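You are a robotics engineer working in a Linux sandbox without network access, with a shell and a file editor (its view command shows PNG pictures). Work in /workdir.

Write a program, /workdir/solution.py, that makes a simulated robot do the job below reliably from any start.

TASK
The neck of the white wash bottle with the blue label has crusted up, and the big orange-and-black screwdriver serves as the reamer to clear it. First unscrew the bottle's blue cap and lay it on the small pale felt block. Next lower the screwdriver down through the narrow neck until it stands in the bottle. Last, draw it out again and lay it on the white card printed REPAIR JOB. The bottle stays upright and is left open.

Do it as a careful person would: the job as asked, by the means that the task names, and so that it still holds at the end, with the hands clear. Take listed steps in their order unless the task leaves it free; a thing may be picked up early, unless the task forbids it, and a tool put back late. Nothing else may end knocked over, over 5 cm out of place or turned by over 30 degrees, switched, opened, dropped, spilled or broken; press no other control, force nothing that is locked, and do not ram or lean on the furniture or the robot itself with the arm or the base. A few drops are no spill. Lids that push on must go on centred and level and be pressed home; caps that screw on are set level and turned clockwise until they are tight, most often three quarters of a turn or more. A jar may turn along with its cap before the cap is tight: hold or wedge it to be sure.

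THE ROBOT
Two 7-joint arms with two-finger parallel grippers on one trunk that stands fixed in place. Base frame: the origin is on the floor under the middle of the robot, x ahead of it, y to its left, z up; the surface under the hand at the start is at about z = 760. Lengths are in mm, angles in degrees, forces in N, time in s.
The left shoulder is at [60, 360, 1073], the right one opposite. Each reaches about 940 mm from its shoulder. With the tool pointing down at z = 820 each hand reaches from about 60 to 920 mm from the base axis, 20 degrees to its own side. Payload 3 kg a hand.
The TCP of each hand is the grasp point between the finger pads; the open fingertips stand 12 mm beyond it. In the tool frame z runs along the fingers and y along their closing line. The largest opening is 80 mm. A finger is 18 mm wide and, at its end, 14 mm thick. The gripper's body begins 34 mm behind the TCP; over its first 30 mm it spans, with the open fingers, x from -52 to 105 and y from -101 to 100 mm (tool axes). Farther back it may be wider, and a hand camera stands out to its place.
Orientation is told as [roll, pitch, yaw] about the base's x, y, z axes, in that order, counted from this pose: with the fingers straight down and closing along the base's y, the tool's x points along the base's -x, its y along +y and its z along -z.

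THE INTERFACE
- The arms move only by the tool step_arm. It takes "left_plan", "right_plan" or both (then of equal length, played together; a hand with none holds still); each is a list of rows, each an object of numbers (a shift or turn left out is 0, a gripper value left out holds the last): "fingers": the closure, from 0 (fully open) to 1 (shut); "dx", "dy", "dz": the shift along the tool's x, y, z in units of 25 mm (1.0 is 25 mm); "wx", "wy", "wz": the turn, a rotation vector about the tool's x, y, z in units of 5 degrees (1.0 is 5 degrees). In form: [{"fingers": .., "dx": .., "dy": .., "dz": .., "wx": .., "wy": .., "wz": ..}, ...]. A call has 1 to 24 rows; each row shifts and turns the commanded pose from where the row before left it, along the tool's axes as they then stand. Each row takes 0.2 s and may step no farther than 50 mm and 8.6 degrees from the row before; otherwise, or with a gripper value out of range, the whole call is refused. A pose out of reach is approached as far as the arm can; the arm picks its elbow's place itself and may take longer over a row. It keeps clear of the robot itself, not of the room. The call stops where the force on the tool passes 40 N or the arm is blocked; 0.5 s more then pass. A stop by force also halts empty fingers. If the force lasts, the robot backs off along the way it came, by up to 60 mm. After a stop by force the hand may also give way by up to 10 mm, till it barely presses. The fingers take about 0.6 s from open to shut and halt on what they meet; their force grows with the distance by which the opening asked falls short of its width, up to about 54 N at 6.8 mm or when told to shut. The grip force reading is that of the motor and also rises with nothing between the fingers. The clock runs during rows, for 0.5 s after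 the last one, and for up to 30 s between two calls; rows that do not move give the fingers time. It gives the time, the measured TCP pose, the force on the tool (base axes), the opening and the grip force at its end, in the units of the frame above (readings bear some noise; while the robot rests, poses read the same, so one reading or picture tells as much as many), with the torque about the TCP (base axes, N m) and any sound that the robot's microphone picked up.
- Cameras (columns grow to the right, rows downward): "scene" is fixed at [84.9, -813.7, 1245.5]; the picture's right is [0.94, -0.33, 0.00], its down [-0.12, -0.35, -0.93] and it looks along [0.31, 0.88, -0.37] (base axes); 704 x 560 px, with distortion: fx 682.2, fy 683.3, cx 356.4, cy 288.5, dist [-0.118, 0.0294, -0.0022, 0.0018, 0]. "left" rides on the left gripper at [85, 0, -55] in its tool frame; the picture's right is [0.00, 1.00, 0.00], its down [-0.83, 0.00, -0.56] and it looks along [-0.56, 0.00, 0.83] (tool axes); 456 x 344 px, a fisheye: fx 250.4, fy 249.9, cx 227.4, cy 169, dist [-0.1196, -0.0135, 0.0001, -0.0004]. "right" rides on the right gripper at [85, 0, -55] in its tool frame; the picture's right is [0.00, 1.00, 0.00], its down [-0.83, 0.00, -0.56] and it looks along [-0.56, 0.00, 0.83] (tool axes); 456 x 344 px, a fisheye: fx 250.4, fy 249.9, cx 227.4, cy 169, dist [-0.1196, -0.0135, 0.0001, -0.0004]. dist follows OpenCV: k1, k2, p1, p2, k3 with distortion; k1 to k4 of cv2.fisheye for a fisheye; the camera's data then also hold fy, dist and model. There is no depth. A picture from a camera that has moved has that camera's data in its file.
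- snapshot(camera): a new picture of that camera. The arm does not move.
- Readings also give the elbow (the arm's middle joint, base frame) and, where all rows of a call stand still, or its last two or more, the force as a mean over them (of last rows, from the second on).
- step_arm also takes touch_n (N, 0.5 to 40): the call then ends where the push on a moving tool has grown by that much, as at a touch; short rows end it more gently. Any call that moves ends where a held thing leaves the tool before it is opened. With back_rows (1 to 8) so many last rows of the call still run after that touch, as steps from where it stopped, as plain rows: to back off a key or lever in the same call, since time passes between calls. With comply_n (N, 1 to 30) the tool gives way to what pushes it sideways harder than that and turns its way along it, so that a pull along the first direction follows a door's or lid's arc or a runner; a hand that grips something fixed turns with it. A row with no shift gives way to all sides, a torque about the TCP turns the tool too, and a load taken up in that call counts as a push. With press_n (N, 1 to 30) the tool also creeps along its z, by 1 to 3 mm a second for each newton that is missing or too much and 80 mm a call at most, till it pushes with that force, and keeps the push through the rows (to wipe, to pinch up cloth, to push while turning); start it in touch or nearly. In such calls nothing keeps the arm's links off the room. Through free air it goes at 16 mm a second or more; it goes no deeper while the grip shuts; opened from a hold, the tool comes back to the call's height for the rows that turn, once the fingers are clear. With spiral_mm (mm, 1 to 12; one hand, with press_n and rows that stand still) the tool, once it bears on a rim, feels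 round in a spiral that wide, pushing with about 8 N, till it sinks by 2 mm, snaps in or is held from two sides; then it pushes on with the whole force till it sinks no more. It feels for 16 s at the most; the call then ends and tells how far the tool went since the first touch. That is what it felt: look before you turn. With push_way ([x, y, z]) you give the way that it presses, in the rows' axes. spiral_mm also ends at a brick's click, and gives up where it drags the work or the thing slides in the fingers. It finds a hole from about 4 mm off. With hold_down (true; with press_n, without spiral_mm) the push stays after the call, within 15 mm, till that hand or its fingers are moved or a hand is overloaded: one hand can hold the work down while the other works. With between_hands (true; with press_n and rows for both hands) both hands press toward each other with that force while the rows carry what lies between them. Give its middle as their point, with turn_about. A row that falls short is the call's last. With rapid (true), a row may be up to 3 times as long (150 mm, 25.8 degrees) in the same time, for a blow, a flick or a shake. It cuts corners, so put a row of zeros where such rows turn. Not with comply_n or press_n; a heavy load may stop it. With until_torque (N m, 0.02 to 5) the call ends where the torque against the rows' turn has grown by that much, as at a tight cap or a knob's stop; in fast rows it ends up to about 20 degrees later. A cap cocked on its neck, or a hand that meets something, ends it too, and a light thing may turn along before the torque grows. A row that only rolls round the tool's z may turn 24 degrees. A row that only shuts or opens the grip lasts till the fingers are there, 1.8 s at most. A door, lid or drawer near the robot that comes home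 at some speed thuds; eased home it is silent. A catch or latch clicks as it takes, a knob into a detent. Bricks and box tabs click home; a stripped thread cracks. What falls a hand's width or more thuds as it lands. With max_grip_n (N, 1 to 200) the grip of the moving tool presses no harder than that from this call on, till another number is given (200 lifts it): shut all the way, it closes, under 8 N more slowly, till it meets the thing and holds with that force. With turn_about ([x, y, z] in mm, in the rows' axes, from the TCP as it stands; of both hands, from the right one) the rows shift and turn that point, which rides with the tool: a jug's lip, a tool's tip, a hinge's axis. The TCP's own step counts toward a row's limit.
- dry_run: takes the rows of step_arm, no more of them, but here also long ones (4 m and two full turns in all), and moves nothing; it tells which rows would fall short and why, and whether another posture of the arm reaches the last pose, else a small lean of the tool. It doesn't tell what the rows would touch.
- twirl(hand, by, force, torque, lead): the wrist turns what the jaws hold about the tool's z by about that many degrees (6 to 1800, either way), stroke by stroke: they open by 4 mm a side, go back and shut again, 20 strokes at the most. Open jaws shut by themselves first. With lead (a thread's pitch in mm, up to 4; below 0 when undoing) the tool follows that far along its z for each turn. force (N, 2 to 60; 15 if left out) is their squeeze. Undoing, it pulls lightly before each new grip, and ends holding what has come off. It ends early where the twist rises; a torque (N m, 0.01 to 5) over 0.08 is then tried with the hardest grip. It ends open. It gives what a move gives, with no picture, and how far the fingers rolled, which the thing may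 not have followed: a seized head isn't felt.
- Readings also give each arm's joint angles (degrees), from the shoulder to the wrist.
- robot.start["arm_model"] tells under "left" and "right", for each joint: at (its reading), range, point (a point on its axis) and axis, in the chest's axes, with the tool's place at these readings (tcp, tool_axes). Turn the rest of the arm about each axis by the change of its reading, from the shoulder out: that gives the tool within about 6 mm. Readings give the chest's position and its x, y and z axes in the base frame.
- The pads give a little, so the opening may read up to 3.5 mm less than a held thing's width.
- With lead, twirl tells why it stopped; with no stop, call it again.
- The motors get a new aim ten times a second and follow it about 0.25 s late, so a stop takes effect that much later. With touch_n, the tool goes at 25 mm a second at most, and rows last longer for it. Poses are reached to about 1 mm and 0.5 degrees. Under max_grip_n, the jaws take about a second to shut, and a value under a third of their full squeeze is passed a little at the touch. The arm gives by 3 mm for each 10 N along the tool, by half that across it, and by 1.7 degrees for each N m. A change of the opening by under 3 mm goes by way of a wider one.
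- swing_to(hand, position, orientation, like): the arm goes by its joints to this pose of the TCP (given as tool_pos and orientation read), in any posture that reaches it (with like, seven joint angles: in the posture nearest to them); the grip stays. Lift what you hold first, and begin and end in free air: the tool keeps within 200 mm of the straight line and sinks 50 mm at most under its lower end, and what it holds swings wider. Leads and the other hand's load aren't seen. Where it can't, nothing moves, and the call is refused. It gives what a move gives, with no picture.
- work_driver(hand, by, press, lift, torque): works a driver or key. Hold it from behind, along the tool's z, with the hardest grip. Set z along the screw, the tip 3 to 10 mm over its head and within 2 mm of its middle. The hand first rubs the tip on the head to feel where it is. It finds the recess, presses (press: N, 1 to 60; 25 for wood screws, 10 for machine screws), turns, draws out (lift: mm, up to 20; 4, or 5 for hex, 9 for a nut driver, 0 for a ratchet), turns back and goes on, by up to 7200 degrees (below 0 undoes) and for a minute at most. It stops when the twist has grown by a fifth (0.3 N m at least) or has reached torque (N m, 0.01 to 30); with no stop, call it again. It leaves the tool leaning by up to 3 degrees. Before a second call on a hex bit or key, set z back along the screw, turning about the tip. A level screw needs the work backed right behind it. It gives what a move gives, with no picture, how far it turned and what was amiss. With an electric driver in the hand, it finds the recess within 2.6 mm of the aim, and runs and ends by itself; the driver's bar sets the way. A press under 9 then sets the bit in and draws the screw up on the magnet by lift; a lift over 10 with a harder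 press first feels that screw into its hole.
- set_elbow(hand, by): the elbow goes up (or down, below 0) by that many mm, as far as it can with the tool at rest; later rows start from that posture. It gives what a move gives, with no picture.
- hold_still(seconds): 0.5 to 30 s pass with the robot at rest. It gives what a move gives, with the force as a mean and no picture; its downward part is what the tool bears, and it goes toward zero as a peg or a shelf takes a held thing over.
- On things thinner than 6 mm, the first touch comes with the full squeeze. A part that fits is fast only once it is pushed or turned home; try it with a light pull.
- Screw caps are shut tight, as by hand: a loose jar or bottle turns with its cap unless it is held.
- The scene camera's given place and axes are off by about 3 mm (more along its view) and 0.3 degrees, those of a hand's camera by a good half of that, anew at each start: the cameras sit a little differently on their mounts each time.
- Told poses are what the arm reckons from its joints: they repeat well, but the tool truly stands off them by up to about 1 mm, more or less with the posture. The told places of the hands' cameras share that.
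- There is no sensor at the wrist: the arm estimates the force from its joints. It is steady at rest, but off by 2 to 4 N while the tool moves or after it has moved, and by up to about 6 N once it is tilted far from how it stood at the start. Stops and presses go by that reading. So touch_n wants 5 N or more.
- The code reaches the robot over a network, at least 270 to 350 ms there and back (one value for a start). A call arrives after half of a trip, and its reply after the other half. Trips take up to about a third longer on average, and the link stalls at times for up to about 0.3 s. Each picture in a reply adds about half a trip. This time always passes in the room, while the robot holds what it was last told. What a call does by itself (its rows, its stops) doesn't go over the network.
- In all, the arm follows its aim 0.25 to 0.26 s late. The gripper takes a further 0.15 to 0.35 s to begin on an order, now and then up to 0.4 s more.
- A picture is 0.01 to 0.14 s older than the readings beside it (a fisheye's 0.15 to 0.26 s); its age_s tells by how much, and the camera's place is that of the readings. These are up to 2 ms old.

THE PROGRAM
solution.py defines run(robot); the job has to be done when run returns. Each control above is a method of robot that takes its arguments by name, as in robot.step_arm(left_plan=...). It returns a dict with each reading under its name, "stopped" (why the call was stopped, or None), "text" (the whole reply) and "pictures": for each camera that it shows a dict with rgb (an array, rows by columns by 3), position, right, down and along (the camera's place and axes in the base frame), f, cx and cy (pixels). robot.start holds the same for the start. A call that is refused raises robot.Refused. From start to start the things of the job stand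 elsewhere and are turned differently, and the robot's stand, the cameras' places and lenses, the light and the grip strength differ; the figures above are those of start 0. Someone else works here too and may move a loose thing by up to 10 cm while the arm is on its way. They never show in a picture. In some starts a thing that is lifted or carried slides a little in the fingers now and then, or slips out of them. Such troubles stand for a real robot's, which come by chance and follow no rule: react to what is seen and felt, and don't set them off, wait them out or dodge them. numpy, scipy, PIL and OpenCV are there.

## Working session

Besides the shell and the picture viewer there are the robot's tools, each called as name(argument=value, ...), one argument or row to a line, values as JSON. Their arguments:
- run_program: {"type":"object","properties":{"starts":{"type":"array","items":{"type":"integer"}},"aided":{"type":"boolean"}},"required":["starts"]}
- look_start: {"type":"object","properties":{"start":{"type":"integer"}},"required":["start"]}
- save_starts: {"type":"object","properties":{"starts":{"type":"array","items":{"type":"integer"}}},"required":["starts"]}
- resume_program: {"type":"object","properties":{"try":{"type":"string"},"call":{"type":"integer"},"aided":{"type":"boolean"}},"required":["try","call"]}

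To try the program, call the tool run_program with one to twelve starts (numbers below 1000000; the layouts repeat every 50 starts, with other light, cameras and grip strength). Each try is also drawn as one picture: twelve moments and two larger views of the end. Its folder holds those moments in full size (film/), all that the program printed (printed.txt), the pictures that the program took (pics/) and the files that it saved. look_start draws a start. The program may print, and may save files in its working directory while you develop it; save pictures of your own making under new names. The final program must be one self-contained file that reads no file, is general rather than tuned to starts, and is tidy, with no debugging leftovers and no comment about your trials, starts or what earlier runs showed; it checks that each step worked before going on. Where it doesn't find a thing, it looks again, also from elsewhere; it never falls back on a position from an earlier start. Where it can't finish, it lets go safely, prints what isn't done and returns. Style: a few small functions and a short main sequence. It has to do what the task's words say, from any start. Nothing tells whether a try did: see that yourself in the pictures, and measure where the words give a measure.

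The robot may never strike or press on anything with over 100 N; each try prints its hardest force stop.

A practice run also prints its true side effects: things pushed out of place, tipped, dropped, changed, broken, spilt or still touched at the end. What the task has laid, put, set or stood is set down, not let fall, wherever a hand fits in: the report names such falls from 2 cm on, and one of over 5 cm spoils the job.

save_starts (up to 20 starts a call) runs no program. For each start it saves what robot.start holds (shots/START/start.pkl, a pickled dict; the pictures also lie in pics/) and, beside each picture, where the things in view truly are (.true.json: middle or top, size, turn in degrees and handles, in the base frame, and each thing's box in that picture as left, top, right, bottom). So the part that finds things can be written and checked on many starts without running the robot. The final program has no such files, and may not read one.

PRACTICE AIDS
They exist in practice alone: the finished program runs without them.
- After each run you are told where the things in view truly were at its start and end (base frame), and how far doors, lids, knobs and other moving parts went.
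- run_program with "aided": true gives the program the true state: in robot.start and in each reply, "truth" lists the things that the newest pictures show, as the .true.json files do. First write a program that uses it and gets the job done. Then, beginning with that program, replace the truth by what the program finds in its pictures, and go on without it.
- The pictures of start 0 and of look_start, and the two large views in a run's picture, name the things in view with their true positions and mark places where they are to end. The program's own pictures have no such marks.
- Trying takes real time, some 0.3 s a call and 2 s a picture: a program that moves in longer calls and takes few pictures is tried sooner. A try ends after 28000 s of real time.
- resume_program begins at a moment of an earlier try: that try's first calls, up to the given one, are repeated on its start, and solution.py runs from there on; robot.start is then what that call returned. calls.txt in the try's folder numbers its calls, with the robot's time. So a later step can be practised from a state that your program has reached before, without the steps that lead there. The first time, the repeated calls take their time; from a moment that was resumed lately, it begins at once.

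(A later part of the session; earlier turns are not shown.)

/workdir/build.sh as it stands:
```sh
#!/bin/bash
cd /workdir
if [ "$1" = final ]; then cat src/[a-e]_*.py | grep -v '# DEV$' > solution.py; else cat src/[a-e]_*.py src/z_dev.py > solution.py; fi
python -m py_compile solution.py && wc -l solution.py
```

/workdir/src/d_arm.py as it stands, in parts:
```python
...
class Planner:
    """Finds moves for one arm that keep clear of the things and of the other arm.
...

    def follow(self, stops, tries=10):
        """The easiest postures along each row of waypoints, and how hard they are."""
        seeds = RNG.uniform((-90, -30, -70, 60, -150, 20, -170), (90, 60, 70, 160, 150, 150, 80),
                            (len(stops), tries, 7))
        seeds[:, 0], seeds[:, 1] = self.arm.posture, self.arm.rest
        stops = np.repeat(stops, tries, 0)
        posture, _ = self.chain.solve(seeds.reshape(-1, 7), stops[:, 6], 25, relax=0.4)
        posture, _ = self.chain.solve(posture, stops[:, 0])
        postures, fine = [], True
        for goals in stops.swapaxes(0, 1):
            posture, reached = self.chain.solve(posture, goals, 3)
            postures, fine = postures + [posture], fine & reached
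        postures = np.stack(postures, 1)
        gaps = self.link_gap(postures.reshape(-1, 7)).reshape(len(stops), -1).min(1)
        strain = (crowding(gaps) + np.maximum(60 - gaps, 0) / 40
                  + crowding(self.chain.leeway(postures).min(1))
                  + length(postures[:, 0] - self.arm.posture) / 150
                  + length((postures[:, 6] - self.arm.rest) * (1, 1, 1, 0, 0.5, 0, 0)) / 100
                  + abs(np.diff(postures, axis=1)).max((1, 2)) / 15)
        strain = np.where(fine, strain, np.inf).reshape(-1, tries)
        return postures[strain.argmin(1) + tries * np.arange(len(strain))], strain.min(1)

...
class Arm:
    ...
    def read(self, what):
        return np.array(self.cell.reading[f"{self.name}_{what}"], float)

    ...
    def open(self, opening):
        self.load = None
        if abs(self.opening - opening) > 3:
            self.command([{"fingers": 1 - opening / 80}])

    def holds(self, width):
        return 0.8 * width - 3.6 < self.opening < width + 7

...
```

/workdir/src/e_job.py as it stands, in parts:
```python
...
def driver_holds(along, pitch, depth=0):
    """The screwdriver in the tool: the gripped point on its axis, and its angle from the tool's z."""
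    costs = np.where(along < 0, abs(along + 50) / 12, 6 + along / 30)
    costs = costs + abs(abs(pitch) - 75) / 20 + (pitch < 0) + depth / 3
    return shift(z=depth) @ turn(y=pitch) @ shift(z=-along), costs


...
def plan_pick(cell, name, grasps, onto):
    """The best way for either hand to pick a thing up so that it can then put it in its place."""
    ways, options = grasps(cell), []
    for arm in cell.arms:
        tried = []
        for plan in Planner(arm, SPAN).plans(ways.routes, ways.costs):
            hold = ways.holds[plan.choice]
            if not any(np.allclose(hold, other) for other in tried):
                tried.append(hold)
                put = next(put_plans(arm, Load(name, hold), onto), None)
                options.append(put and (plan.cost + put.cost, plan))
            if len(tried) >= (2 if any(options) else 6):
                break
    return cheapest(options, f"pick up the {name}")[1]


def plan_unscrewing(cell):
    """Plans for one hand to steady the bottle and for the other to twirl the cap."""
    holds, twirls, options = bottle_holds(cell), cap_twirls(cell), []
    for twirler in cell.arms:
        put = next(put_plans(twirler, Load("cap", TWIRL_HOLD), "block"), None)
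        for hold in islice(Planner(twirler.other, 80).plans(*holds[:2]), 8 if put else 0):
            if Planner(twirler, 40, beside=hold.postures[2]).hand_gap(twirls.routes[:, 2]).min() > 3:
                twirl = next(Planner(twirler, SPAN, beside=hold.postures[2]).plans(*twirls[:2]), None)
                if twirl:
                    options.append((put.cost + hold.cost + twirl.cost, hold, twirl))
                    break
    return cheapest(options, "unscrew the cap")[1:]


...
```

```bash
cd /workdir; python - <<'E'
s=open('src/e_job.py').read()
s=s.replace('''    costs = np.where(along < 0, abs(along + 50) / 12, 6 + along / 30)
''','''    near_bottle = np.maximum(along + abs(pitch) - 70, 0) / 3
    costs = np.where(along < 0, abs(along + 50) / 12 + near_bottle, 6 + along / 30)
''').replace("(2 if any(options) else 6)","(2 if any(options) else 12)")
s=s.replace('''        for hold in islice(Planner(twirler.other, 80).plans(*holds[:2]), 8 if put else 0):
''','''        in_the_way = np.maximum(-holds.routes[:, 2, 1, 2] * np.sign(twirler.chain.points[1, 1]), 0)
        plans = Planner(twirler.other, 80).plans(holds.routes, holds.costs + 4 * in_the_way)
        for hold in islice(plans, 20 if put else 0):
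''')
open('src/e_job.py','w').write(s)
s=open('src/d_arm.py').read()
s=s.replace("tries=10","tries=14")
open('src/d_arm.py','w').write(s)
E
./build.sh; python dev/plt.py 16 28 3 & python dev/plt.py 18 32 20; wait
```

```text
1152 solution.py
16 hold L c5.8 g7 az-100 tw R c1.4 g13 put R c2.2 g19 lean0 | pick L c13.4 g9(t15 p90) r0 !!there is no way to ins  6
18 hold L c6.4 g9 az20 tw R c3.5 g13 put R c2.8 g18 lean0 | pick R c8.4 g7(t-40 p90) r-7 ins R c2.4 g18 w L c6.3 g74 | draw L c2.1 g12(t-50 p75) w R c6.6 g126 card L c1.6 g15 7
28 hold L c5.8 g9 az-0 tw R c2.7 g13 put R c7.1 g18 lean7 | pick R c12.0 g6(t-84 p40) r-0 ins R c1.7 g80 w L c6.1 g95 | draw R c1.6 g12(t-50 p75) w L c6.0 g68 card R c3.9 g8 9
32 hold L c4.2 g9 az-110 tw R c1.4 g13 put R c6.5 g41 lean14 | pick R c9.5 g6(t-20 p90) r-0 ins R c2.3 g14 w L c5.9 g47 | draw L c2.1 g12(t-50 p75) w R c6.6 g126 card L c1.9 g12 8
20 hold R c10.4 g9 az20 tw L c1.5 g13 put L c1.9 g17 lean0 | pick R c4.0 g10(t-50 p80) r-0 ins R c2.0 g24 w L c6.4 g79 | draw R c1.2 g12(t-50 p75) w L c6.0 g68 card R c3.9 g11 7
3 hold L c8.5 g4 az-100 tw R c1.5 g13 put R c2.2 g38 lean0 | pick L c5.7 g7(t-50 p70) r0 ins L c1.8 g48 w R c6.6 g83 | draw L c1.1 g12(t-50 p75) w R c6.3 g68 card L c2.2 g15 8
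```

run_program(
  starts=[0,13],
)

```text
start 0: the program crashed; ended at 97 s after 34 calls; force stops 0; side effects: wash bottle/cap is still touched; picture: runs/009_start0/film.png
truly, at the start (base frame, mm): board wash bottle middle [381.0, -119.0, 839.0], turned 82.0 degrees; felt polishing block middle [374.0, 111.0, 772.0], turned 75.0 degrees; cross screwdriver middle [305.0, 18.0, 775.0], turned 171.0 degrees; wash bottle top [381.0, -119.0, 764.0], turned 82.0 degrees; index card middle [285.0, -170.0, 761.0], turned 90.0 degrees; blue bottle cap middle [381.0, -119.0, 913.0], turned 82.0 degrees; ultrasonic bath lid middle [529.0, 20.0, 883.0], turned to -0.0 degrees (shut 0.0, open 105.0); ultrasonic bath key middle [476.0, -10.0, 787.0], slid to -0.0 (shut 0.0, open 2.0); steel ultrasonic bath middle [530.0, 20.0, 820.0], turned 90.0 degrees; curing box key middle [466.0, 260.0, 785.0], slid to -0.0 (shut 0.0, open 2.0); curing box lid middle [530.0, 290.0, 836.0], turned to -0.0 degrees (shut 0.0, open 105.0); screen heater key middle [454.0, -280.0, 788.0], slid to -0.0 (shut 0.0, open 2.0); blue screen heater middle [530.0, -250.0, 800.0], turned 90.0 degrees; mics drawer middle [677.0, -493.0, 944.0], slid to 0.0 (shut 0.0, open 95.0); white UV curing box middle [530.0, 290.0, 794.0], turned 90.0 degrees; cracked screen middle [365.0, -280.0, 768.0], turned 94.0 degrees
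truly, at the end (base frame, mm): board wash bottle middle [381.0, -119.0, 839.0], turned 82.0 degrees; felt polishing block middle [374.0, 111.0, 772.0], turned 75.0 degrees; cross screwdriver middle [305.0, 18.0, 775.0], turned 171.0 degrees; wash bottle top [381.0, -119.0, 764.0], turned 82.0 degrees; index card middle [285.0, -170.0, 761.0], turned 90.0 degrees; blue bottle cap middle [381.0, -119.0, 991.0], turned 24.0 degrees; ultrasonic bath lid middle [529.0, 20.0, 883.0], turned to -0.0 degrees (shut 0.0, open 105.0); ultrasonic bath key middle [476.0, -10.0, 787.0], slid to -0.0 (shut 0.0, open 2.0); screen heater key middle [454.0, -280.0, 788.0], slid to -0.0 (shut 0.0, open 2.0); blue screen heater middle [530.0, -250.0, 800.0], turned 90.0 degrees; cracked screen middle [365.0, -280.0, 768.0], turned 94.0 degrees; steel ultrasonic bath middle [530.0, 20.0, 820.0], turned 90.0 degrees; red broken phone middle [365.0, -280.0, 763.0], turned 94.0 degrees; blue screen heater cord middle [699.0, -241.0, 775.0]; steel ultrasonic bath cord middle [689.0, 29.0, 774.0]; blue screen heater plug middle [773.0, -250.0, 860.0], turned -90.0 degrees
truly, parts that move: ultrasonic bath lid turns from 0 (shut) to 105 (open) degrees: -0 at the start, -0 to -0 on the way, -0 at the end; ultrasonic bath key slides from 0 (shut) to 2 (open) mm: -0 at the start, -0 to -0 on the way, -0 at the end; curing box key slides from 0 (shut) to 2 (open) mm: -0 at the start, -0 to -0 on the way, -0 at the end; curing box lid turns from 0 (shut) to 105 (open) degrees: -0 at the start, -0 to -0 on the way, -0 at the end; screen heater key slides from 0 (shut) to 2 (open) mm: -0 at the start, -0 to -0 on the way, -0 at the end; mics drawer slides from 0 (shut) to 95 (open) mm: 0 at the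 start, 0 to 0 on the way, 0 at the end; ports drawer slides from 0 (shut) to 95 (open) mm: 0 at the start, 0 to 0 on the way, 0 at the end; battery charger key slides from 0 (shut) to 2 (open) mm: -0 at the start, -0 to -0 on the way, -0 at the end
lay_cap: there is no clear way for the left arm
lay_cap: there is no clear way for the left arm
lay_cap: there is no clear way for the left arm
lay_cap: there is no clear way for the left arm
lay_cap: there is no clear way for the left arm
lay_cap: there is no clear way for the left arm
Not done: lay_cap
Traceback (most recent call last):
  File "solution.py", line 1151, in run
    try: _run(robot)
         ~~~~^^^^^^^
  File "solution.py", line 1115, in run
    arm.park()
    ~~~~~~~~^^
  File "solution.py", line 612, in park
    self.swing(self.rest)
    ~~~~~~~~~~^^^^^^^^^^^
  File "solution.py", line 588, in swing
    for posture in planner.way(goal):
                   ~~~~~~~~~~~^^^^^^
  File "solution.py", line 499, in way
    raise Mishap(f"there is no clear way for the {self.arm.name} arm")
<run_path>.Mishap: there is no clear way for the left arm

start 13: the program crashed; ended at 107 s after 35 calls; force stops 0; side effects: wash bottle/cap is still touched; picture: runs/009_start13/film.png
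truly, at the start (base frame, mm): board wash bottle middle [436.0, -87.0, 839.0], turned -104.0 degrees; felt polishing block middle [326.0, 261.0, 772.0], turned -27.0 degrees; cross screwdriver middle [357.0, 160.0, 775.0], turned -163.0 degrees; wash bottle top [436.0, -87.0, 764.0], turned -104.0 degrees; index card middle [335.0, -170.0, 761.0], turned 90.0 degrees; ultrasonic bath lid middle [579.0, 20.0, 883.0], turned to -0.0 degrees (shut 0.0, open 105.0); curing box lid middle [580.0, 290.0, 836.0], turned to -0.0 degrees (shut 0.0, open 105.0); white UV curing box plug middle [823.0, 290.0, 860.0], turned -90.0 degrees; steel ultrasonic bath plug middle [823.0, 20.0, 860.0], turned -90.0 degrees; steel ultrasonic bath middle [580.0, 20.0, 820.0], turned 90.0 degrees; white UV curing box middle [580.0, 290.0, 794.0], turned 90.0 degrees; mics drawer middle [727.0, -493.0, 944.0], slid to 0.0 (shut 0.0, open 95.0); steel ultrasonic bath cord middle [739.0, 29.0, 774.0]; white UV curing box cord middle [743.0, 299.0, 774.0]; blue bottle cap middle [436.0, -87.0, 913.0], turned -104.0 degrees; blue screen heater middle [580.0, -250.0, 800.0], turned 90.0 degrees
truly, at the end (base frame, mm): board wash bottle middle [437.0, -87.0, 839.0], turned -104.0 degrees; felt polishing block middle [326.0, 261.0, 772.0], turned -27.0 degrees; cross screwdriver middle [357.0, 160.0, 775.0], turned -163.0 degrees; wash bottle top [437.0, -87.0, 764.0], turned -104.0 degrees; index card middle [335.0, -170.0, 761.0], turned 90.0 degrees; blue bottle cap middle [437.0, -88.0, 992.0], turned -51.0 degrees; ultrasonic bath lid middle [579.0, 20.0, 883.0], turned to -0.0 degrees (shut 0.0, open 105.0); ultrasonic bath key middle [526.0, -10.0, 787.0], slid to -0.0 (shut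 0.0, open 2.0); steel ultrasonic bath middle [580.0, 20.0, 820.0], turned 90.0 degrees; screen heater key middle [504.0, -280.0, 788.0], slid to -0.0 (shut 0.0, open 2.0); blue screen heater middle [580.0, -250.0, 800.0], turned 90.0 degrees; cracked screen middle [415.0, -280.0, 768.0], turned 94.0 degrees; red broken phone middle [415.0, -280.0, 763.0], turned 94.0 degrees; steel ultrasonic bath cord middle [739.0, 29.0, 774.0]; blue screen heater cord middle [749.0, -241.0, 775.0]; curing box key middle [516.0, 260.0, 785.0], slid to -0.0 (shut 0.0, open 2.0)
truly, parts that move: ultrasonic bath lid turns from 0 (shut) to 105 (open) degrees: -0 at the start, -0 to -0 on the way, -0 at the end; curing box lid turns from 0 (shut) to 105 (open) degrees: -0 at the start, -0 to -0 on the way, -0 at the end; mics drawer slides from 0 (shut) to 95 (open) mm: 0 at the start, 0 to 0 on the way, 0 at the end; ports drawer slides from 0 (shut) to 95 (open) mm: 0 at the start, 0 to 0 on the way, 0 at the end; battery charger key slides from 0 (shut) to 2 (open) mm: -0 at the start, -0 to -0 on the way, -0 at the end; curing box key slides from 0 (shut) to 2 (open) mm: -0 at the start, -0 to -0 on the way, -0 at the end; ultrasonic bath key slides from 0 (shut) to 2 (open) mm: -0 at the start, -0 to -0 on the way, -0 at the end; screen heater key slides from 0 (shut) to 2 (open) mm: -0 at the start, -0 to -0 on the way, -0 at the end
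lay_cap: there is no clear way for the left arm
lay_cap: there is no clear way for the left arm
lay_cap: there is no clear way for the left arm
lay_cap: there is no clear way for the left arm
lay_cap: there is no clear way for the left arm
lay_cap: there is no clear way for the left arm
Not done: lay_cap
Traceback (most recent call last):
  File "solution.py", line 1151, in run
    try: _run(robot)
         ~~~~^^^^^^^
  File "solution.py", line 1115, in run
    arm.park()
    ~~~~~~~~^^
  File "solution.py", line 612, in park
    self.swing(self.rest)
    ~~~~~~~~~~^^^^^^^^^^^
  File "solution.py", line 588, in swing
    for posture in planner.way(goal):
                   ~~~~~~~~~~~^^^^^^
  File "solution.py", line 499, in way
    raise Mishap(f"there is no clear way for the {self.arm.name} arm")
<run_path>.Mishap: there is no clear way for the left arm
```

```bash
cd /workdir && ls && cat build.sh && wc -l src/*.py && cat runs/009_start0/log.txt && echo ---- && cat runs/009_start13/log.txt
```

```text
__pycache__
build.sh
dev
pics
runs
shots
solution.py
src
start0
#!/bin/bash
cd /workdir
if [ "$1" = final ]; then cat src/[a-e]_*.py | grep -v '# DEV$' > solution.py; else cat src/[a-e]_*.py src/z_dev.py > solution.py; fi
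python -m py_compile solution.py && wc -l solution.py
   60 src/a_geometry.py
  184 src/b_vision.py
  119 src/c_solids.py
  342 src/d_arm.py
  411 src/e_job.py
   36 src/z_dev.py
 1152 total
  0.0 step unscrew_cap 0.00
  0.5 swing R [476 -472 1278] [-14 -25 -0 115 -0 85 0] off 0.50 
  0.5 enter L cost 8.02 [567.3 200.0 1155.0 | -0 -167 -0] gap 388.94 links 73.20 [-4 3 21 101 3 89 16]
  0.5 swing L [567 200 1155] [9 3 7 101 3 89 16] off 13.92 
  0.5 look 0 L t 4.30
  0.6 recognise bath shut 0.81 [529.5 20.1 760.0 | 0 0 0] 1
  1.1 enter L cost 6.92 [408.2 280.1 994.5 | -0 -142 -0] gap 135.62 links 73.20 [2 -3 8 133 6 88 7]
  1.1 swing L [408 280 994] [6 -3 4 133 6 88 7] off 3.92 
  1.1 look 1 L t 7.50
  1.3 recognise bottle shut 0.21 [455.4 230.8 760.0 | 0 0 0] 1
  1.5 recognise block lying 0.87 [371.7 114.2 760.0 | 0 0 78] 1
  2.3 recognise driver lying 0.75 [303.8 22.9 773.0 | -9 -93 -8] 1
  3.6 recognise card lying 0.76 [284.4 -166.1 760.0 | 0 0 88] 1
  4.1 enter L cost 7.07 [408.2 90.1 994.5 | -0 -142 -0] gap 109.97 links 73.18 [16 7 14 121 17 86 24]
  4.1 swing L [408 90 994] [16 7 14 121 17 86 24] off 0.16 
  4.1 look 2 L t 13.20
  4.5 recognise bottle shut 0.38 [378.2 -120.1 760.0 | 0 0 0] 2
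  5.0 recognise block lying 0.86 [372.7 111.0 760.0 | 0 0 73] 2
  6.6 recognise driver lying 0.69 [303.3 20.8 773.0 | -9 -93 -8] 2
  9.2 recognise card lying 0.80 [284.0 -168.6 760.0 | 0 0 89] 2
  9.7 enter L cost 7.22 [327.8 -79.9 1011.6 | -0 -162 -0] gap 174.17 links 73.20 [24 5 31 121 13 66 48]
  9.7 slide L [408 90 994] miss 1.34 0.32 [16 7 14 121 16 86 24] F [-2 -2 -0] 
  9.7 swing L [328 -80 1012] [30 5 25 121 14 66 48] off 6.07 
  9.7 look 3 L t 22.80
 10.1 recognise bottle shut 0.69 [378.8 -120.2 760.0 | 0 0 0] 3
 10.6 recognise block lying 0.86 [372.7 111.0 760.0 | 0 0 73] 3
 11.9 recognise driver lying 0.75 [303.5 16.0 773.0 | -7 -93 -6] 3
 14.1 recognise card lying 0.88 [283.5 -169.4 760.0 | 0 0 90] 3
 15.2 enter L cost 4.78 [372.8 -120.2 822.2 | 129 -0 125] gap 9.48 links 50.69 [56 44 21 121 -112 96 -20]
 15.3 swing L [328 -80 1131] [29 -1 24 110 15 83 49] off 0.33 
 15.3 swing L [306 -23 1008] [40 9 34 121 -39 92 10] off 4.11 
 15.3 swing L [243 -120 987] [61 18 33 133 -92 98 -31] off 1.65 
 15.3 look 4 L t 35.00
 15.4 recognise bottle shut 0.52 [385.2 -117.1 760.0 | 0 0 0] 1
 15.4 slide L [324 -117 822] miss 0.84 0.14 [60 44 23 124 -107 99 -18] F [-1 -1 4] 
 15.4 enter R cost 3.33 [378.8 -120.2 919.5 | 174 -47 0] gap 6.34 links 45.53 [-64 58 98 150 -66 66 -67]
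 15.5 swing R [732 -430 1179] [-48 12 44 98 3 52 13] off 2.91 
 15.5 swing R [551 -199 971] [-59 35 80 122 -24 65 -30] off 1.69 
 15.6 swing R [379 -120 1029] [-69 61 115 145 -54 79 -71] off 0.21 
 15.6 look 5 R t 46.00
 15.7 recognise bottle shut 0.92 [379.8 -119.3 760.0 | 0 0 0] 1
 15.7 slide L [319 -119 822] miss 0.55 0.16 [60 44 23 123 -106 100 -19] F [-1 -2 4] 
 15.7 slide L [374 -119 822] miss 0.99 0.30 [57 44 20 122 -111 95 -20] F [-0 -1 3] 
 15.7 grip left 58.80
 15.7 slide R [380 -119 980] miss 0.57 0.00 [-67 59 108 147 -59 73 -70] F [-0 0 1] 
 15.7 look 6 R t 52.80
 15.8 recognise bottle shut 0.94 [379.3 -119.4 760.0 | 0 0 0] 1
 15.8 slide R [379 -119 980] miss 0.85 0.00 [-67 59 108 148 -59 73 -70] F [-1 1 1] 
 15.8 slide R [379 -119 920] miss 0.63 0.10 [-64 58 98 150 -66 66 -67] F [-1 -0 1] 
 15.8 grip right 30.60
 15.8 twirl t: 89.8
left_tool_pos: [374.1, -118.8, 822.0]
left_orientation: [2.6, 88.0, -177.7]
left_wrist_force: [-2.3, -0.4, 3.1]
left_torque: [-0.4, 0.48, 0.18]
left_gripper_width: 58.8
left_finger_force: 35.5
left_joint angles: [57.0, 43.7, 19.6, 121.7, -111.3, 95.0, -19.7]
left_elbow: [185.9, 114.9, 1247.9 30.90
 15.8 slide R [381 -118 997] miss 0.95 0.00 [-64 68 110 146 -62 82 -187] F [0 0 -1] 
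 15.9 slide L [319 -119 822] miss 0.78 0.15 [61 44 23 123 -106 99 -18] F [-0 -1 4] 
 15.9 slide L [243 -120 987] miss 0.51 0.23 [62 18 33 133 -92 98 -31] F [-1 -2 4] 
 15.9 look 7 R t 96.20
 15.9 recognise bottle open 0.86 [381.0 -119.3 760.0 | 0 0 90] 1
 16.0 step lay_cap 96.20
 16.8 PRINT lay_cap: there is no clear way for the left arm
 17.7 PRINT lay_cap: there is no clear way for the left arm
 18.5 PRINT lay_cap: there is no clear way for the left arm
 19.2 PRINT lay_cap: there is no clear way for the left arm
 20.0 PRINT lay_cap: there is no clear way for the left arm
 20.8 PRINT lay_cap: there is no clear way for the left arm
 20.8 PRINT Not done: lay_cap
----
  0.0 step unscrew_cap 0.00
  0.5 swing R [476 -471 1278] [-14 -25 -0 115 -0 85 0] off 0.60 
  0.5 enter L cost 7.76 [567.3 200.0 1155.0 | -0 -167 -0] gap 388.94 links 73.12 [10 3 6 101 3 89 16]
  0.5 swing L [567 200 1155] [10 3 6 101 3 89 16] off 0.69 
  0.5 look 0 L t 4.20
  0.6 recognise bath shut 0.79 [580.0 19.2 760.0 | 0 0 0] 1
  1.1 enter L cost 6.92 [458.7 279.2 994.5 | -0 -142 -0] gap 135.62 links 73.11 [1 5 8 123 5 90 7]
  1.1 swing L [459 279 994] [6 5 2 123 5 90 7] off 5.62 
  1.1 look 1 L t 7.10
  1.3 recognise bottle shut 0.29 [421.4 52.8 760.0 | 0 0 0] 1
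  1.5 recognise block lying 0.84 [327.4 261.3 760.0 | 0 0 156] 1
  2.3 recognise driver lying 0.75 [356.5 163.1 773.0 | 12 -92 11] 1
  3.6 recognise card lying 0.74 [338.0 -164.8 760.0 | 0 0 89] 1
  4.0 enter L cost 7.08 [378.3 89.2 1011.6 | -0 -162 -0] gap 174.17 links 73.10 [12 -10 23 137 15 69 27]
  4.0 slide L [459 279 994] miss 0.75 0.14 [6 5 2 123 5 90 7] F [-1 1 0] 
  4.0 swing L [378 89 1012] [12 -10 23 137 15 69 27] off 0.18 
  4.0 look 2 L t 14.20
  4.4 recognise bottle shut 0.28 [437.0 -87.5 760.0 | 0 0 0] 2
  4.9 recognise block lying 0.77 [326.3 259.3 760.0 | 0 0 155] 2
  6.6 recognise driver lying 0.74 [356.7 159.7 773.0 | 14 -92 13] 2
  9.3 recognise card lying 0.77 [337.0 -168.4 760.0 | 0 0 90] 2
  9.8 swing L [476 472 1278] [-14 -25 -0 115 -0 85 0] off 0.80 
  9.8 enter R cost 7.20 [378.3 -80.8 1011.6 | -0 -162 -0] gap 174.17 links 73.07 [2 -11 34 136 17 69 26]
  9.8 swing R [378 -81 1012] [3 -10 33 136 17 69 27] off 1.19 
  9.8 look 3 R t 25.40
 10.3 recognise bottle shut 0.67 [435.6 -87.4 760.0 | 0 0 0] 3
 10.8 recognise block lying 0.77 [326.3 259.3 760.0 | 0 0 155] 3
 12.3 recognise driver lying 0.76 [356.3 158.8 773.0 | 14 -92 13] 3
 15.0 recognise card lying 0.85 [335.7 -169.4 760.0 | 0 0 90] 3
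 16.3 swing R [476 -471 1278] [-15 -25 -0 115 -0 85 0] off 0.30 
 16.3 enter L cost 4.79 [429.6 -87.4 822.2 | 129 -0 125] gap 9.48 links 50.63 [45 44 24 124 -120 95 -20]
 16.4 swing L [499 237 1101] [15 -5 21 127 -49 90 -15] off 1.45 
 16.4 swing L [300 -87 987] [47 15 39 139 -98 94 -30] off 0.59 
 16.4 look 4 L t 41.30
 16.5 recognise bottle shut 0.68 [438.0 -85.2 760.0 | 0 0 0] 1
 16.5 slide L [377 -85 822] miss 0.35 0.48 [49 43 25 128 -115 99 -18] F [-0 -1 2] 
 16.5 enter R cost 3.28 [435.6 -87.4 919.5 | 69 -166 0] gap 12.12 links 27.01 [-54 39 89 140 -52 53 27]
 16.5 swing R [512 -264 1015] [-37 8 56 119 -17 84 10] off 4.64 
 16.5 swing R [436 -87 1149] [-68 42 121 123 -36 83 21] off 0.23 
 16.5 swing R [436 -87 1030] [-65 42 108 135 -43 68 23] off 0.53 
 16.6 look 5 R t 53.50
 16.6 recognise bottle shut 0.93 [436.3 -87.1 760.0 | 0 0 0] 1
 16.6 slide L [375 -87 822] miss 0.31 0.32 [49 43 26 127 -114 99 -18] F [2 0 2] 
 16.6 slide L [430 -87 822] miss 0.20 0.42 [46 43 22 124 -120 94 -20] F [-1 -1 3] 
 16.6 grip left 57.60
 16.7 slide R [436 -87 980] miss 1.22 0.25 [-61 40 101 138 -46 60 25] F [-0 -0 2] 
 16.7 look 6 R t 61.90
 16.7 recognise bottle shut 0.98 [436.0 -87.4 760.0 | 0 0 0] 1
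 16.7 slide R [436 -87 980] miss 0.55 0.36 [-61 40 100 138 -46 60 24] F [-0 -3 1] 
 16.8 slide R [436 -87 920] miss 0.35 0.14 [-54 38 89 140 -51 52 27] F [-0 -3 -0] 
 16.8 grip right 30.70
 16.8 twirl t: 100.1
left_tool_pos: [430.8, -87.4, 822.3]
left_orientation: [-6.9, 87.9, 173.1]
left_wrist_force: [1.4, -2.2, 1.1]
left_torque: [0.13, -0.3, 0.2]
left_gripper_width: 57.6
left_finger_force: 33.6
left_joint angles: [45.8, 43.4, 22.6, 124.2, -119.8, 94.4, -20.3]
left_elbow: [227.0, 143.1, 1250.1]
 30.70
 16.8 slide R [437 -88 998] miss 0.55 0.00 [-56 62 103 135 -61 79 -197] F [3 -1 0] 
 16.8 slide L [375 -87 822] miss 0.65 0.27 [49 43 26 128 -114 99 -18] F [1 -1 1] 
 16.8 slide L [300 -87 987] miss 0.87 0.34 [49 14 37 139 -98 93 -30] F [3 -2 -1] 
 16.8 look 7 R t 106.60
 16.9 recognise bottle open 0.89 [434.7 -86.7 760.0 | 0 0 90] 1
 16.9 step lay_cap 106.60
 17.7 PRINT lay_cap: there is no clear way for the left arm
 18.4 PRINT lay_cap: there is no clear way for the left arm
 19.1 PRINT lay_cap: there is no clear way for the left arm
 19.8 PRINT lay_cap: there is no clear way for the left arm
 20.5 PRINT lay_cap: there is no clear way for the left arm
 21.2 PRINT lay_cap: there is no clear way for the left arm
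 21.2 PRINT Not done: lay_cap
```

```bash
cd /workdir && cat src/a_geometry.py src/c_solids.py src/z_dev.py
```

```text
"""Unscrew the wash bottle's cap, ream the neck with the screwdriver and lay both aside.

Lengths are in mm, angles in degrees and forces in N. A pose is a 4 x 4 matrix in the base
frame; most functions also take stacks of poses. Round things have their axis along their z.
"""
from collections import namedtuple
from itertools import islice, product

import cv2
import numpy as np
from scipy.spatial.transform import Rotation

BENCH = 760.0
UP = np.array([0.0, 0.0, 1.0])
RNG = np.random.default_rng(0)


# ---------------------------------------------------------------- poses

def pose(position=(0, 0, 0), rotation=np.eye(3)):
    out = np.zeros(np.broadcast_shapes(np.shape(position)[:-1], np.shape(rotation)[:-2]) + (4, 4))
    out[..., :3, :3], out[..., :3, 3], out[..., 3, 3] = rotation, position, 1
    return out


def shift(x=0, y=0, z=0):
    return pose(np.stack(np.broadcast_arrays(x, y, z), -1))


def turn(x=0, y=0, z=0):
    vector = np.radians(np.stack(np.broadcast_arrays(x, y, z), -1))
    return pose(rotation=Rotation.from_rotvec(vector).as_matrix())


def place(poses):
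    return poses[..., :3, 3]


def axis(poses):
    return poses[..., :3, 2]


def carry(poses, points):
    return points @ poses[..., :3, :3].swapaxes(-1, -2) + poses[..., None, :3, 3]


def length(vectors):
    return np.linalg.norm(vectors, axis=-1)


def rotation_vector(poses):
    return Rotation.from_matrix(poses[..., :3, :3]).as_rotvec(degrees=True)


def combinations(*choices):
    return np.array(list(product(*choices)), float).T


inverse = np.linalg.inv
DOWN = turn(y=180)


# ---------------------------------------------------------------- what things are shaped like

# Rounded boxes, each as: middle x, y, z, half sizes, rounding.
BOXES = {
    "stand": [(60, 360, 900, 0, 0, 170, 80), (60, -360, 900, 0, 0, 170, 80),
              (30, 360, 760, 50, 40, 20, 50), (30, -360, 760, 50, 40, 20, 50),
              (-165, 0, 1150, 0, 0, 410, 40), (-130, 0, 1530, 30, 80, 20, 60)],
    "bath": [(0, 0, 63, 55, 89, 63, 0), (-35, 0, 134, 0, 0, 0, 10),           # the bath, and
             (0, -270, 41, 78, 116, 41, 0), (0, 270, 41, 66, 107, 41, 0),     # its neighbours
             (-45, 270, 91, 0, 0, 0, 12), (-165, -300, 0, 42, 78, 9, 0),
             (-155, 280, 0, 40, 78, 9, 0), (-20, 445, 0, 50, 45, 50, 0),
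             (-140, 480, 0, 20, 85, 15, 0), (-250, 563, 0, 25, 25, 95, 0),
             (152, -555, 0, 75, 95, 245, 0), (270, 0, 0, 25, 700, 175, 0),
             (270, 640, 0, 40, 40, 1500, 0)],
    "block": [(0, 0, 12.5, 30, 20, 12.5, 0)],
    "card": [(0, 0, 0, 64, 38, 2, 0)],
}
# Outlines of round things, each point as: z, radius.
OUTLINES = {
    "bottle": [(0, 30), (112, 30), (140, 16), (161, 16)],
    "cap": [(0, 16), (16, 16)],
    "driver": [(-102, 14), (-90, 16), (-45, 16), (-25, 13), (-2, 13), (1, 3), (102, 3)],
}
HAND = [(0, 0, -72, 14, 95, 32, 6), (-38, 0, -62, 11, 13, 15, 3), (92, 0, -65, 0, 0, 0, 22),
        (52, 0, -83, 25, 0, 8, 8), (0, 0, -175, 0, 0, 40, 50), (0, 62, -133, 0, 13, 0, 26),
        (0, -72, -122, 0, 23, 0, 12)]
SIGHT = shift(85, 0, -55) @ turn(y=-28)  # the hand camera, along the middle of its free view


def fingers(opening):
    return [(0, side * (opening / 2 + out), z, 7, 5, 8, 2)
            for side in (-1, 1) for out, z in ((7, 2), (19, -24))]


def box_balls(boxes):
    """Balls (x, y, z, radius) that cover the boxes' surfaces."""
    balls = []
    for box in np.array(boxes, float):
        grid = combinations(*(np.linspace(-h, h, int(np.ceil(h / 7)) + 1) for h in box[3:6])).T
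        skin = grid[(abs(grid) >= box[3:6]).any(1)]
        balls.append(np.c_[skin + box[:3], [box[6]] * len(skin)])
    return np.vstack(balls)


def round_balls(name, at):
    heights, radii = np.array(OUTLINES[name]).T
    along = np.linspace(heights[0] + 8, heights[-1] - 3, 2 + (heights[-1] - heights[0]) // 10)
    return np.c_[carry(at, along[:, None] * UP), np.interp(along, heights, radii)]


def distance(shape, at, points):
    """Signed distance from points to a shape (boxes or an outline) at a pose."""
    shape, local = np.array(shape, np.float32), np.float32((points - place(at)) @ at[:3, :3])
    if shape.shape[1] == 2:
        heights, radii = shape.T
        aside = np.hypot(local[..., 0], local[..., 1]) - np.interp(local[..., 2], heights, radii)
        beyond = np.maximum(heights[0] - local[..., 2], local[..., 2] - heights[-1])
        return signed([aside, beyond])
    return np.min([signed([abs(local[..., k] - box[k]) - box[k + 3] for k in range(3)]) - box[6]
                   for box in shape], 0)


def signed(excess):
    return np.sqrt(sum(np.maximum(e, 0) ** 2 for e in excess)) + np.minimum(np.max(excess, 0), 0)


# ---------------------------------------------------------------- kinematics

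class Chain:
    """One arm's joints. All methods take and give stacks of postures."""

    def __init__(self, model, chest):
        self.zero, self.points = np.array(model["at"]), np.array(model["point"]) + chest
        self.axes = np.array(model["axis"]) / length(model["axis"])[:, None]
        self.tool = pose(np.array(model["tcp"]) + chest, np.array(model["tool_axes"]).T)
        self.low, self.high = np.array(model["range"]).T
        self.low[3] += 30  # keep the elbow from straightening

    def forward(self, postures):
        """The tool's poses, and a point on each joint's axis with that axis."""
        frame, points, axes = pose(), [], []
        for point, direction, angles in zip(self.points, self.axes, (np.array(postures) - self.zero).T):
            frame = frame @ pose(point) @ turn(*np.outer(direction, angles)) @ pose(-point)
            points.append(frame[:, :3, :3] @ point + place(frame))
            axes.append(frame[:, :3, :3] @ direction)
        return frame @ self.tool, np.stack(points, 1), np.stack(axes, 1)

    def solve(self, postures, goals, rounds=6, relax=0):
        """Postures that reach the goals, and which do; relax eases them off the limits."""
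        middle, half = (self.high + self.low) / 2, (self.high - self.low) / 2
        for left in range(rounds, 0, -1):
            tools, points, axes = self.forward(postures)
            error = np.c_[(place(goals) - place(tools)) / 300,
                          np.radians(rotation_vector(goals @ inverse(tools)))]
            columns = np.concatenate([np.cross(axes, place(tools)[:, None] - points) / 300, axes], 2)
            rows = columns.swapaxes(1, 2)
            wish = (-relax * (left > 4) * ((postures - middle) / half) ** 7)[..., None]
            step = wish + columns @ np.linalg.solve(rows @ columns + 1e-3 * np.eye(6),
                                                    error[..., None] - rows @ wish)
            step = np.degrees(step[..., 0] / np.maximum(1, abs(step).max(1) / 0.4))
            postures = np.clip(postures + step, self.low, self.high)
        return postures, length(error) < 0.005

    def leeway(self, postures):
        return np.minimum(postures - self.low, self.high - postures).min(-1)

    def links(self, postures):
        """The tool's poses, and balls that cover the arm from the upper arm to the wrist."""
        tools, points, axes = self.forward(postures)
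        shoulder, elbow, wrist = points[:, 1], points[:, 3], points[:, 5]
        fore = axes[:, 4] * np.sign(np.sum(axes[:, 4] * (wrist - elbow), 1))[:, None]
        balls = [(0.3 * shoulder + 0.7 * points[:, 2], 65),
                 (elbow - 50 * axes[:, 3], 62), (elbow + 50 * axes[:, 3], 62),
                 ((wrist + place(tools) - 207 * axis(tools)) / 2, 54)]
        balls += [(wrist - back * fore + out * axes[:, 5], radius) for back, out, radius in
                  ((300, 0, 60), (230, 0, 58), (160, 55, 42), (90, 80, 40), (0, 75, 55), (0, 0, 56))]
        return tools, np.stack([np.c_[p, np.full(len(p), r)] for p, r in balls], 1)


import pickle as _pickle, time as _time
_KEPT = []
_T0 = _time.process_time()
def _f(x):
    if isinstance(x, Arm): return x.name[0].upper()
    if isinstance(x, np.ndarray) and x.shape == (4, 4): return '[%.1f %.1f %.1f | %s]' % (*place(x), ' '.join('%.0f' % a for a in rotation_vector(x)))
    if isinstance(x, np.ndarray): return '[' + ' '.join('%.0f' % a for a in x) + ']'
    if isinstance(x, (float, np.floating)): return '%.2f' % x
    return str(x)
_LOG = []
def log(kind, *a):
    if kind == 'slide':
        arm, goal, miss, stopped = a
        a = (arm, place(goal), 'miss', length(place(miss)), length(rotation_vector(miss)), arm.posture, 'F', arm.read('wrist_force'), stopped or '')
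    if kind == 'swing':
        arm, tool, posture, stopped = a
        a = (arm, place(tool), arm.posture, 'off', abs(arm.posture - posture).max(), stopped or '')
    if kind == 'enter':
        arm, plan = a
        a = (arm, 'cost', plan.cost, plan.route[2], 'gap', plan.planner.hand_gap(waypoints(plan.route)).min(), 'links', plan.planner.link_gap(plan.postures).min(), plan.postures[2])
    if kind == 'gauge':
        arm, found, score = a
        a = (arm, found, score, 'hold', inverse(arm.pose) @ found, 'was', arm.load.hold)
    _LOG.append('%5.1f %s %s' % (_time.process_time() - _T0, kind, ' '.join(map(_f, a))))
    with open('log.txt', 'a') as f: f.write(_LOG[-1] + '\n')
def keep(arm, picture):
    _KEPT.append(dict(cam=arm.name, pic=dict(picture), now={k: v for k, v in arm.cell.reading.items() if k != 'pictures'}))
    log('look', len(_KEPT) - 1, arm, 't', arm.cell.reading['t'])
_run, _print = run, print
def print(*a):
    log('PRINT', *a); _print(*a)
def run(robot):
    try: _run(robot)
    finally: _pickle.dump(_KEPT, open('shots.pkl', 'wb'))
```

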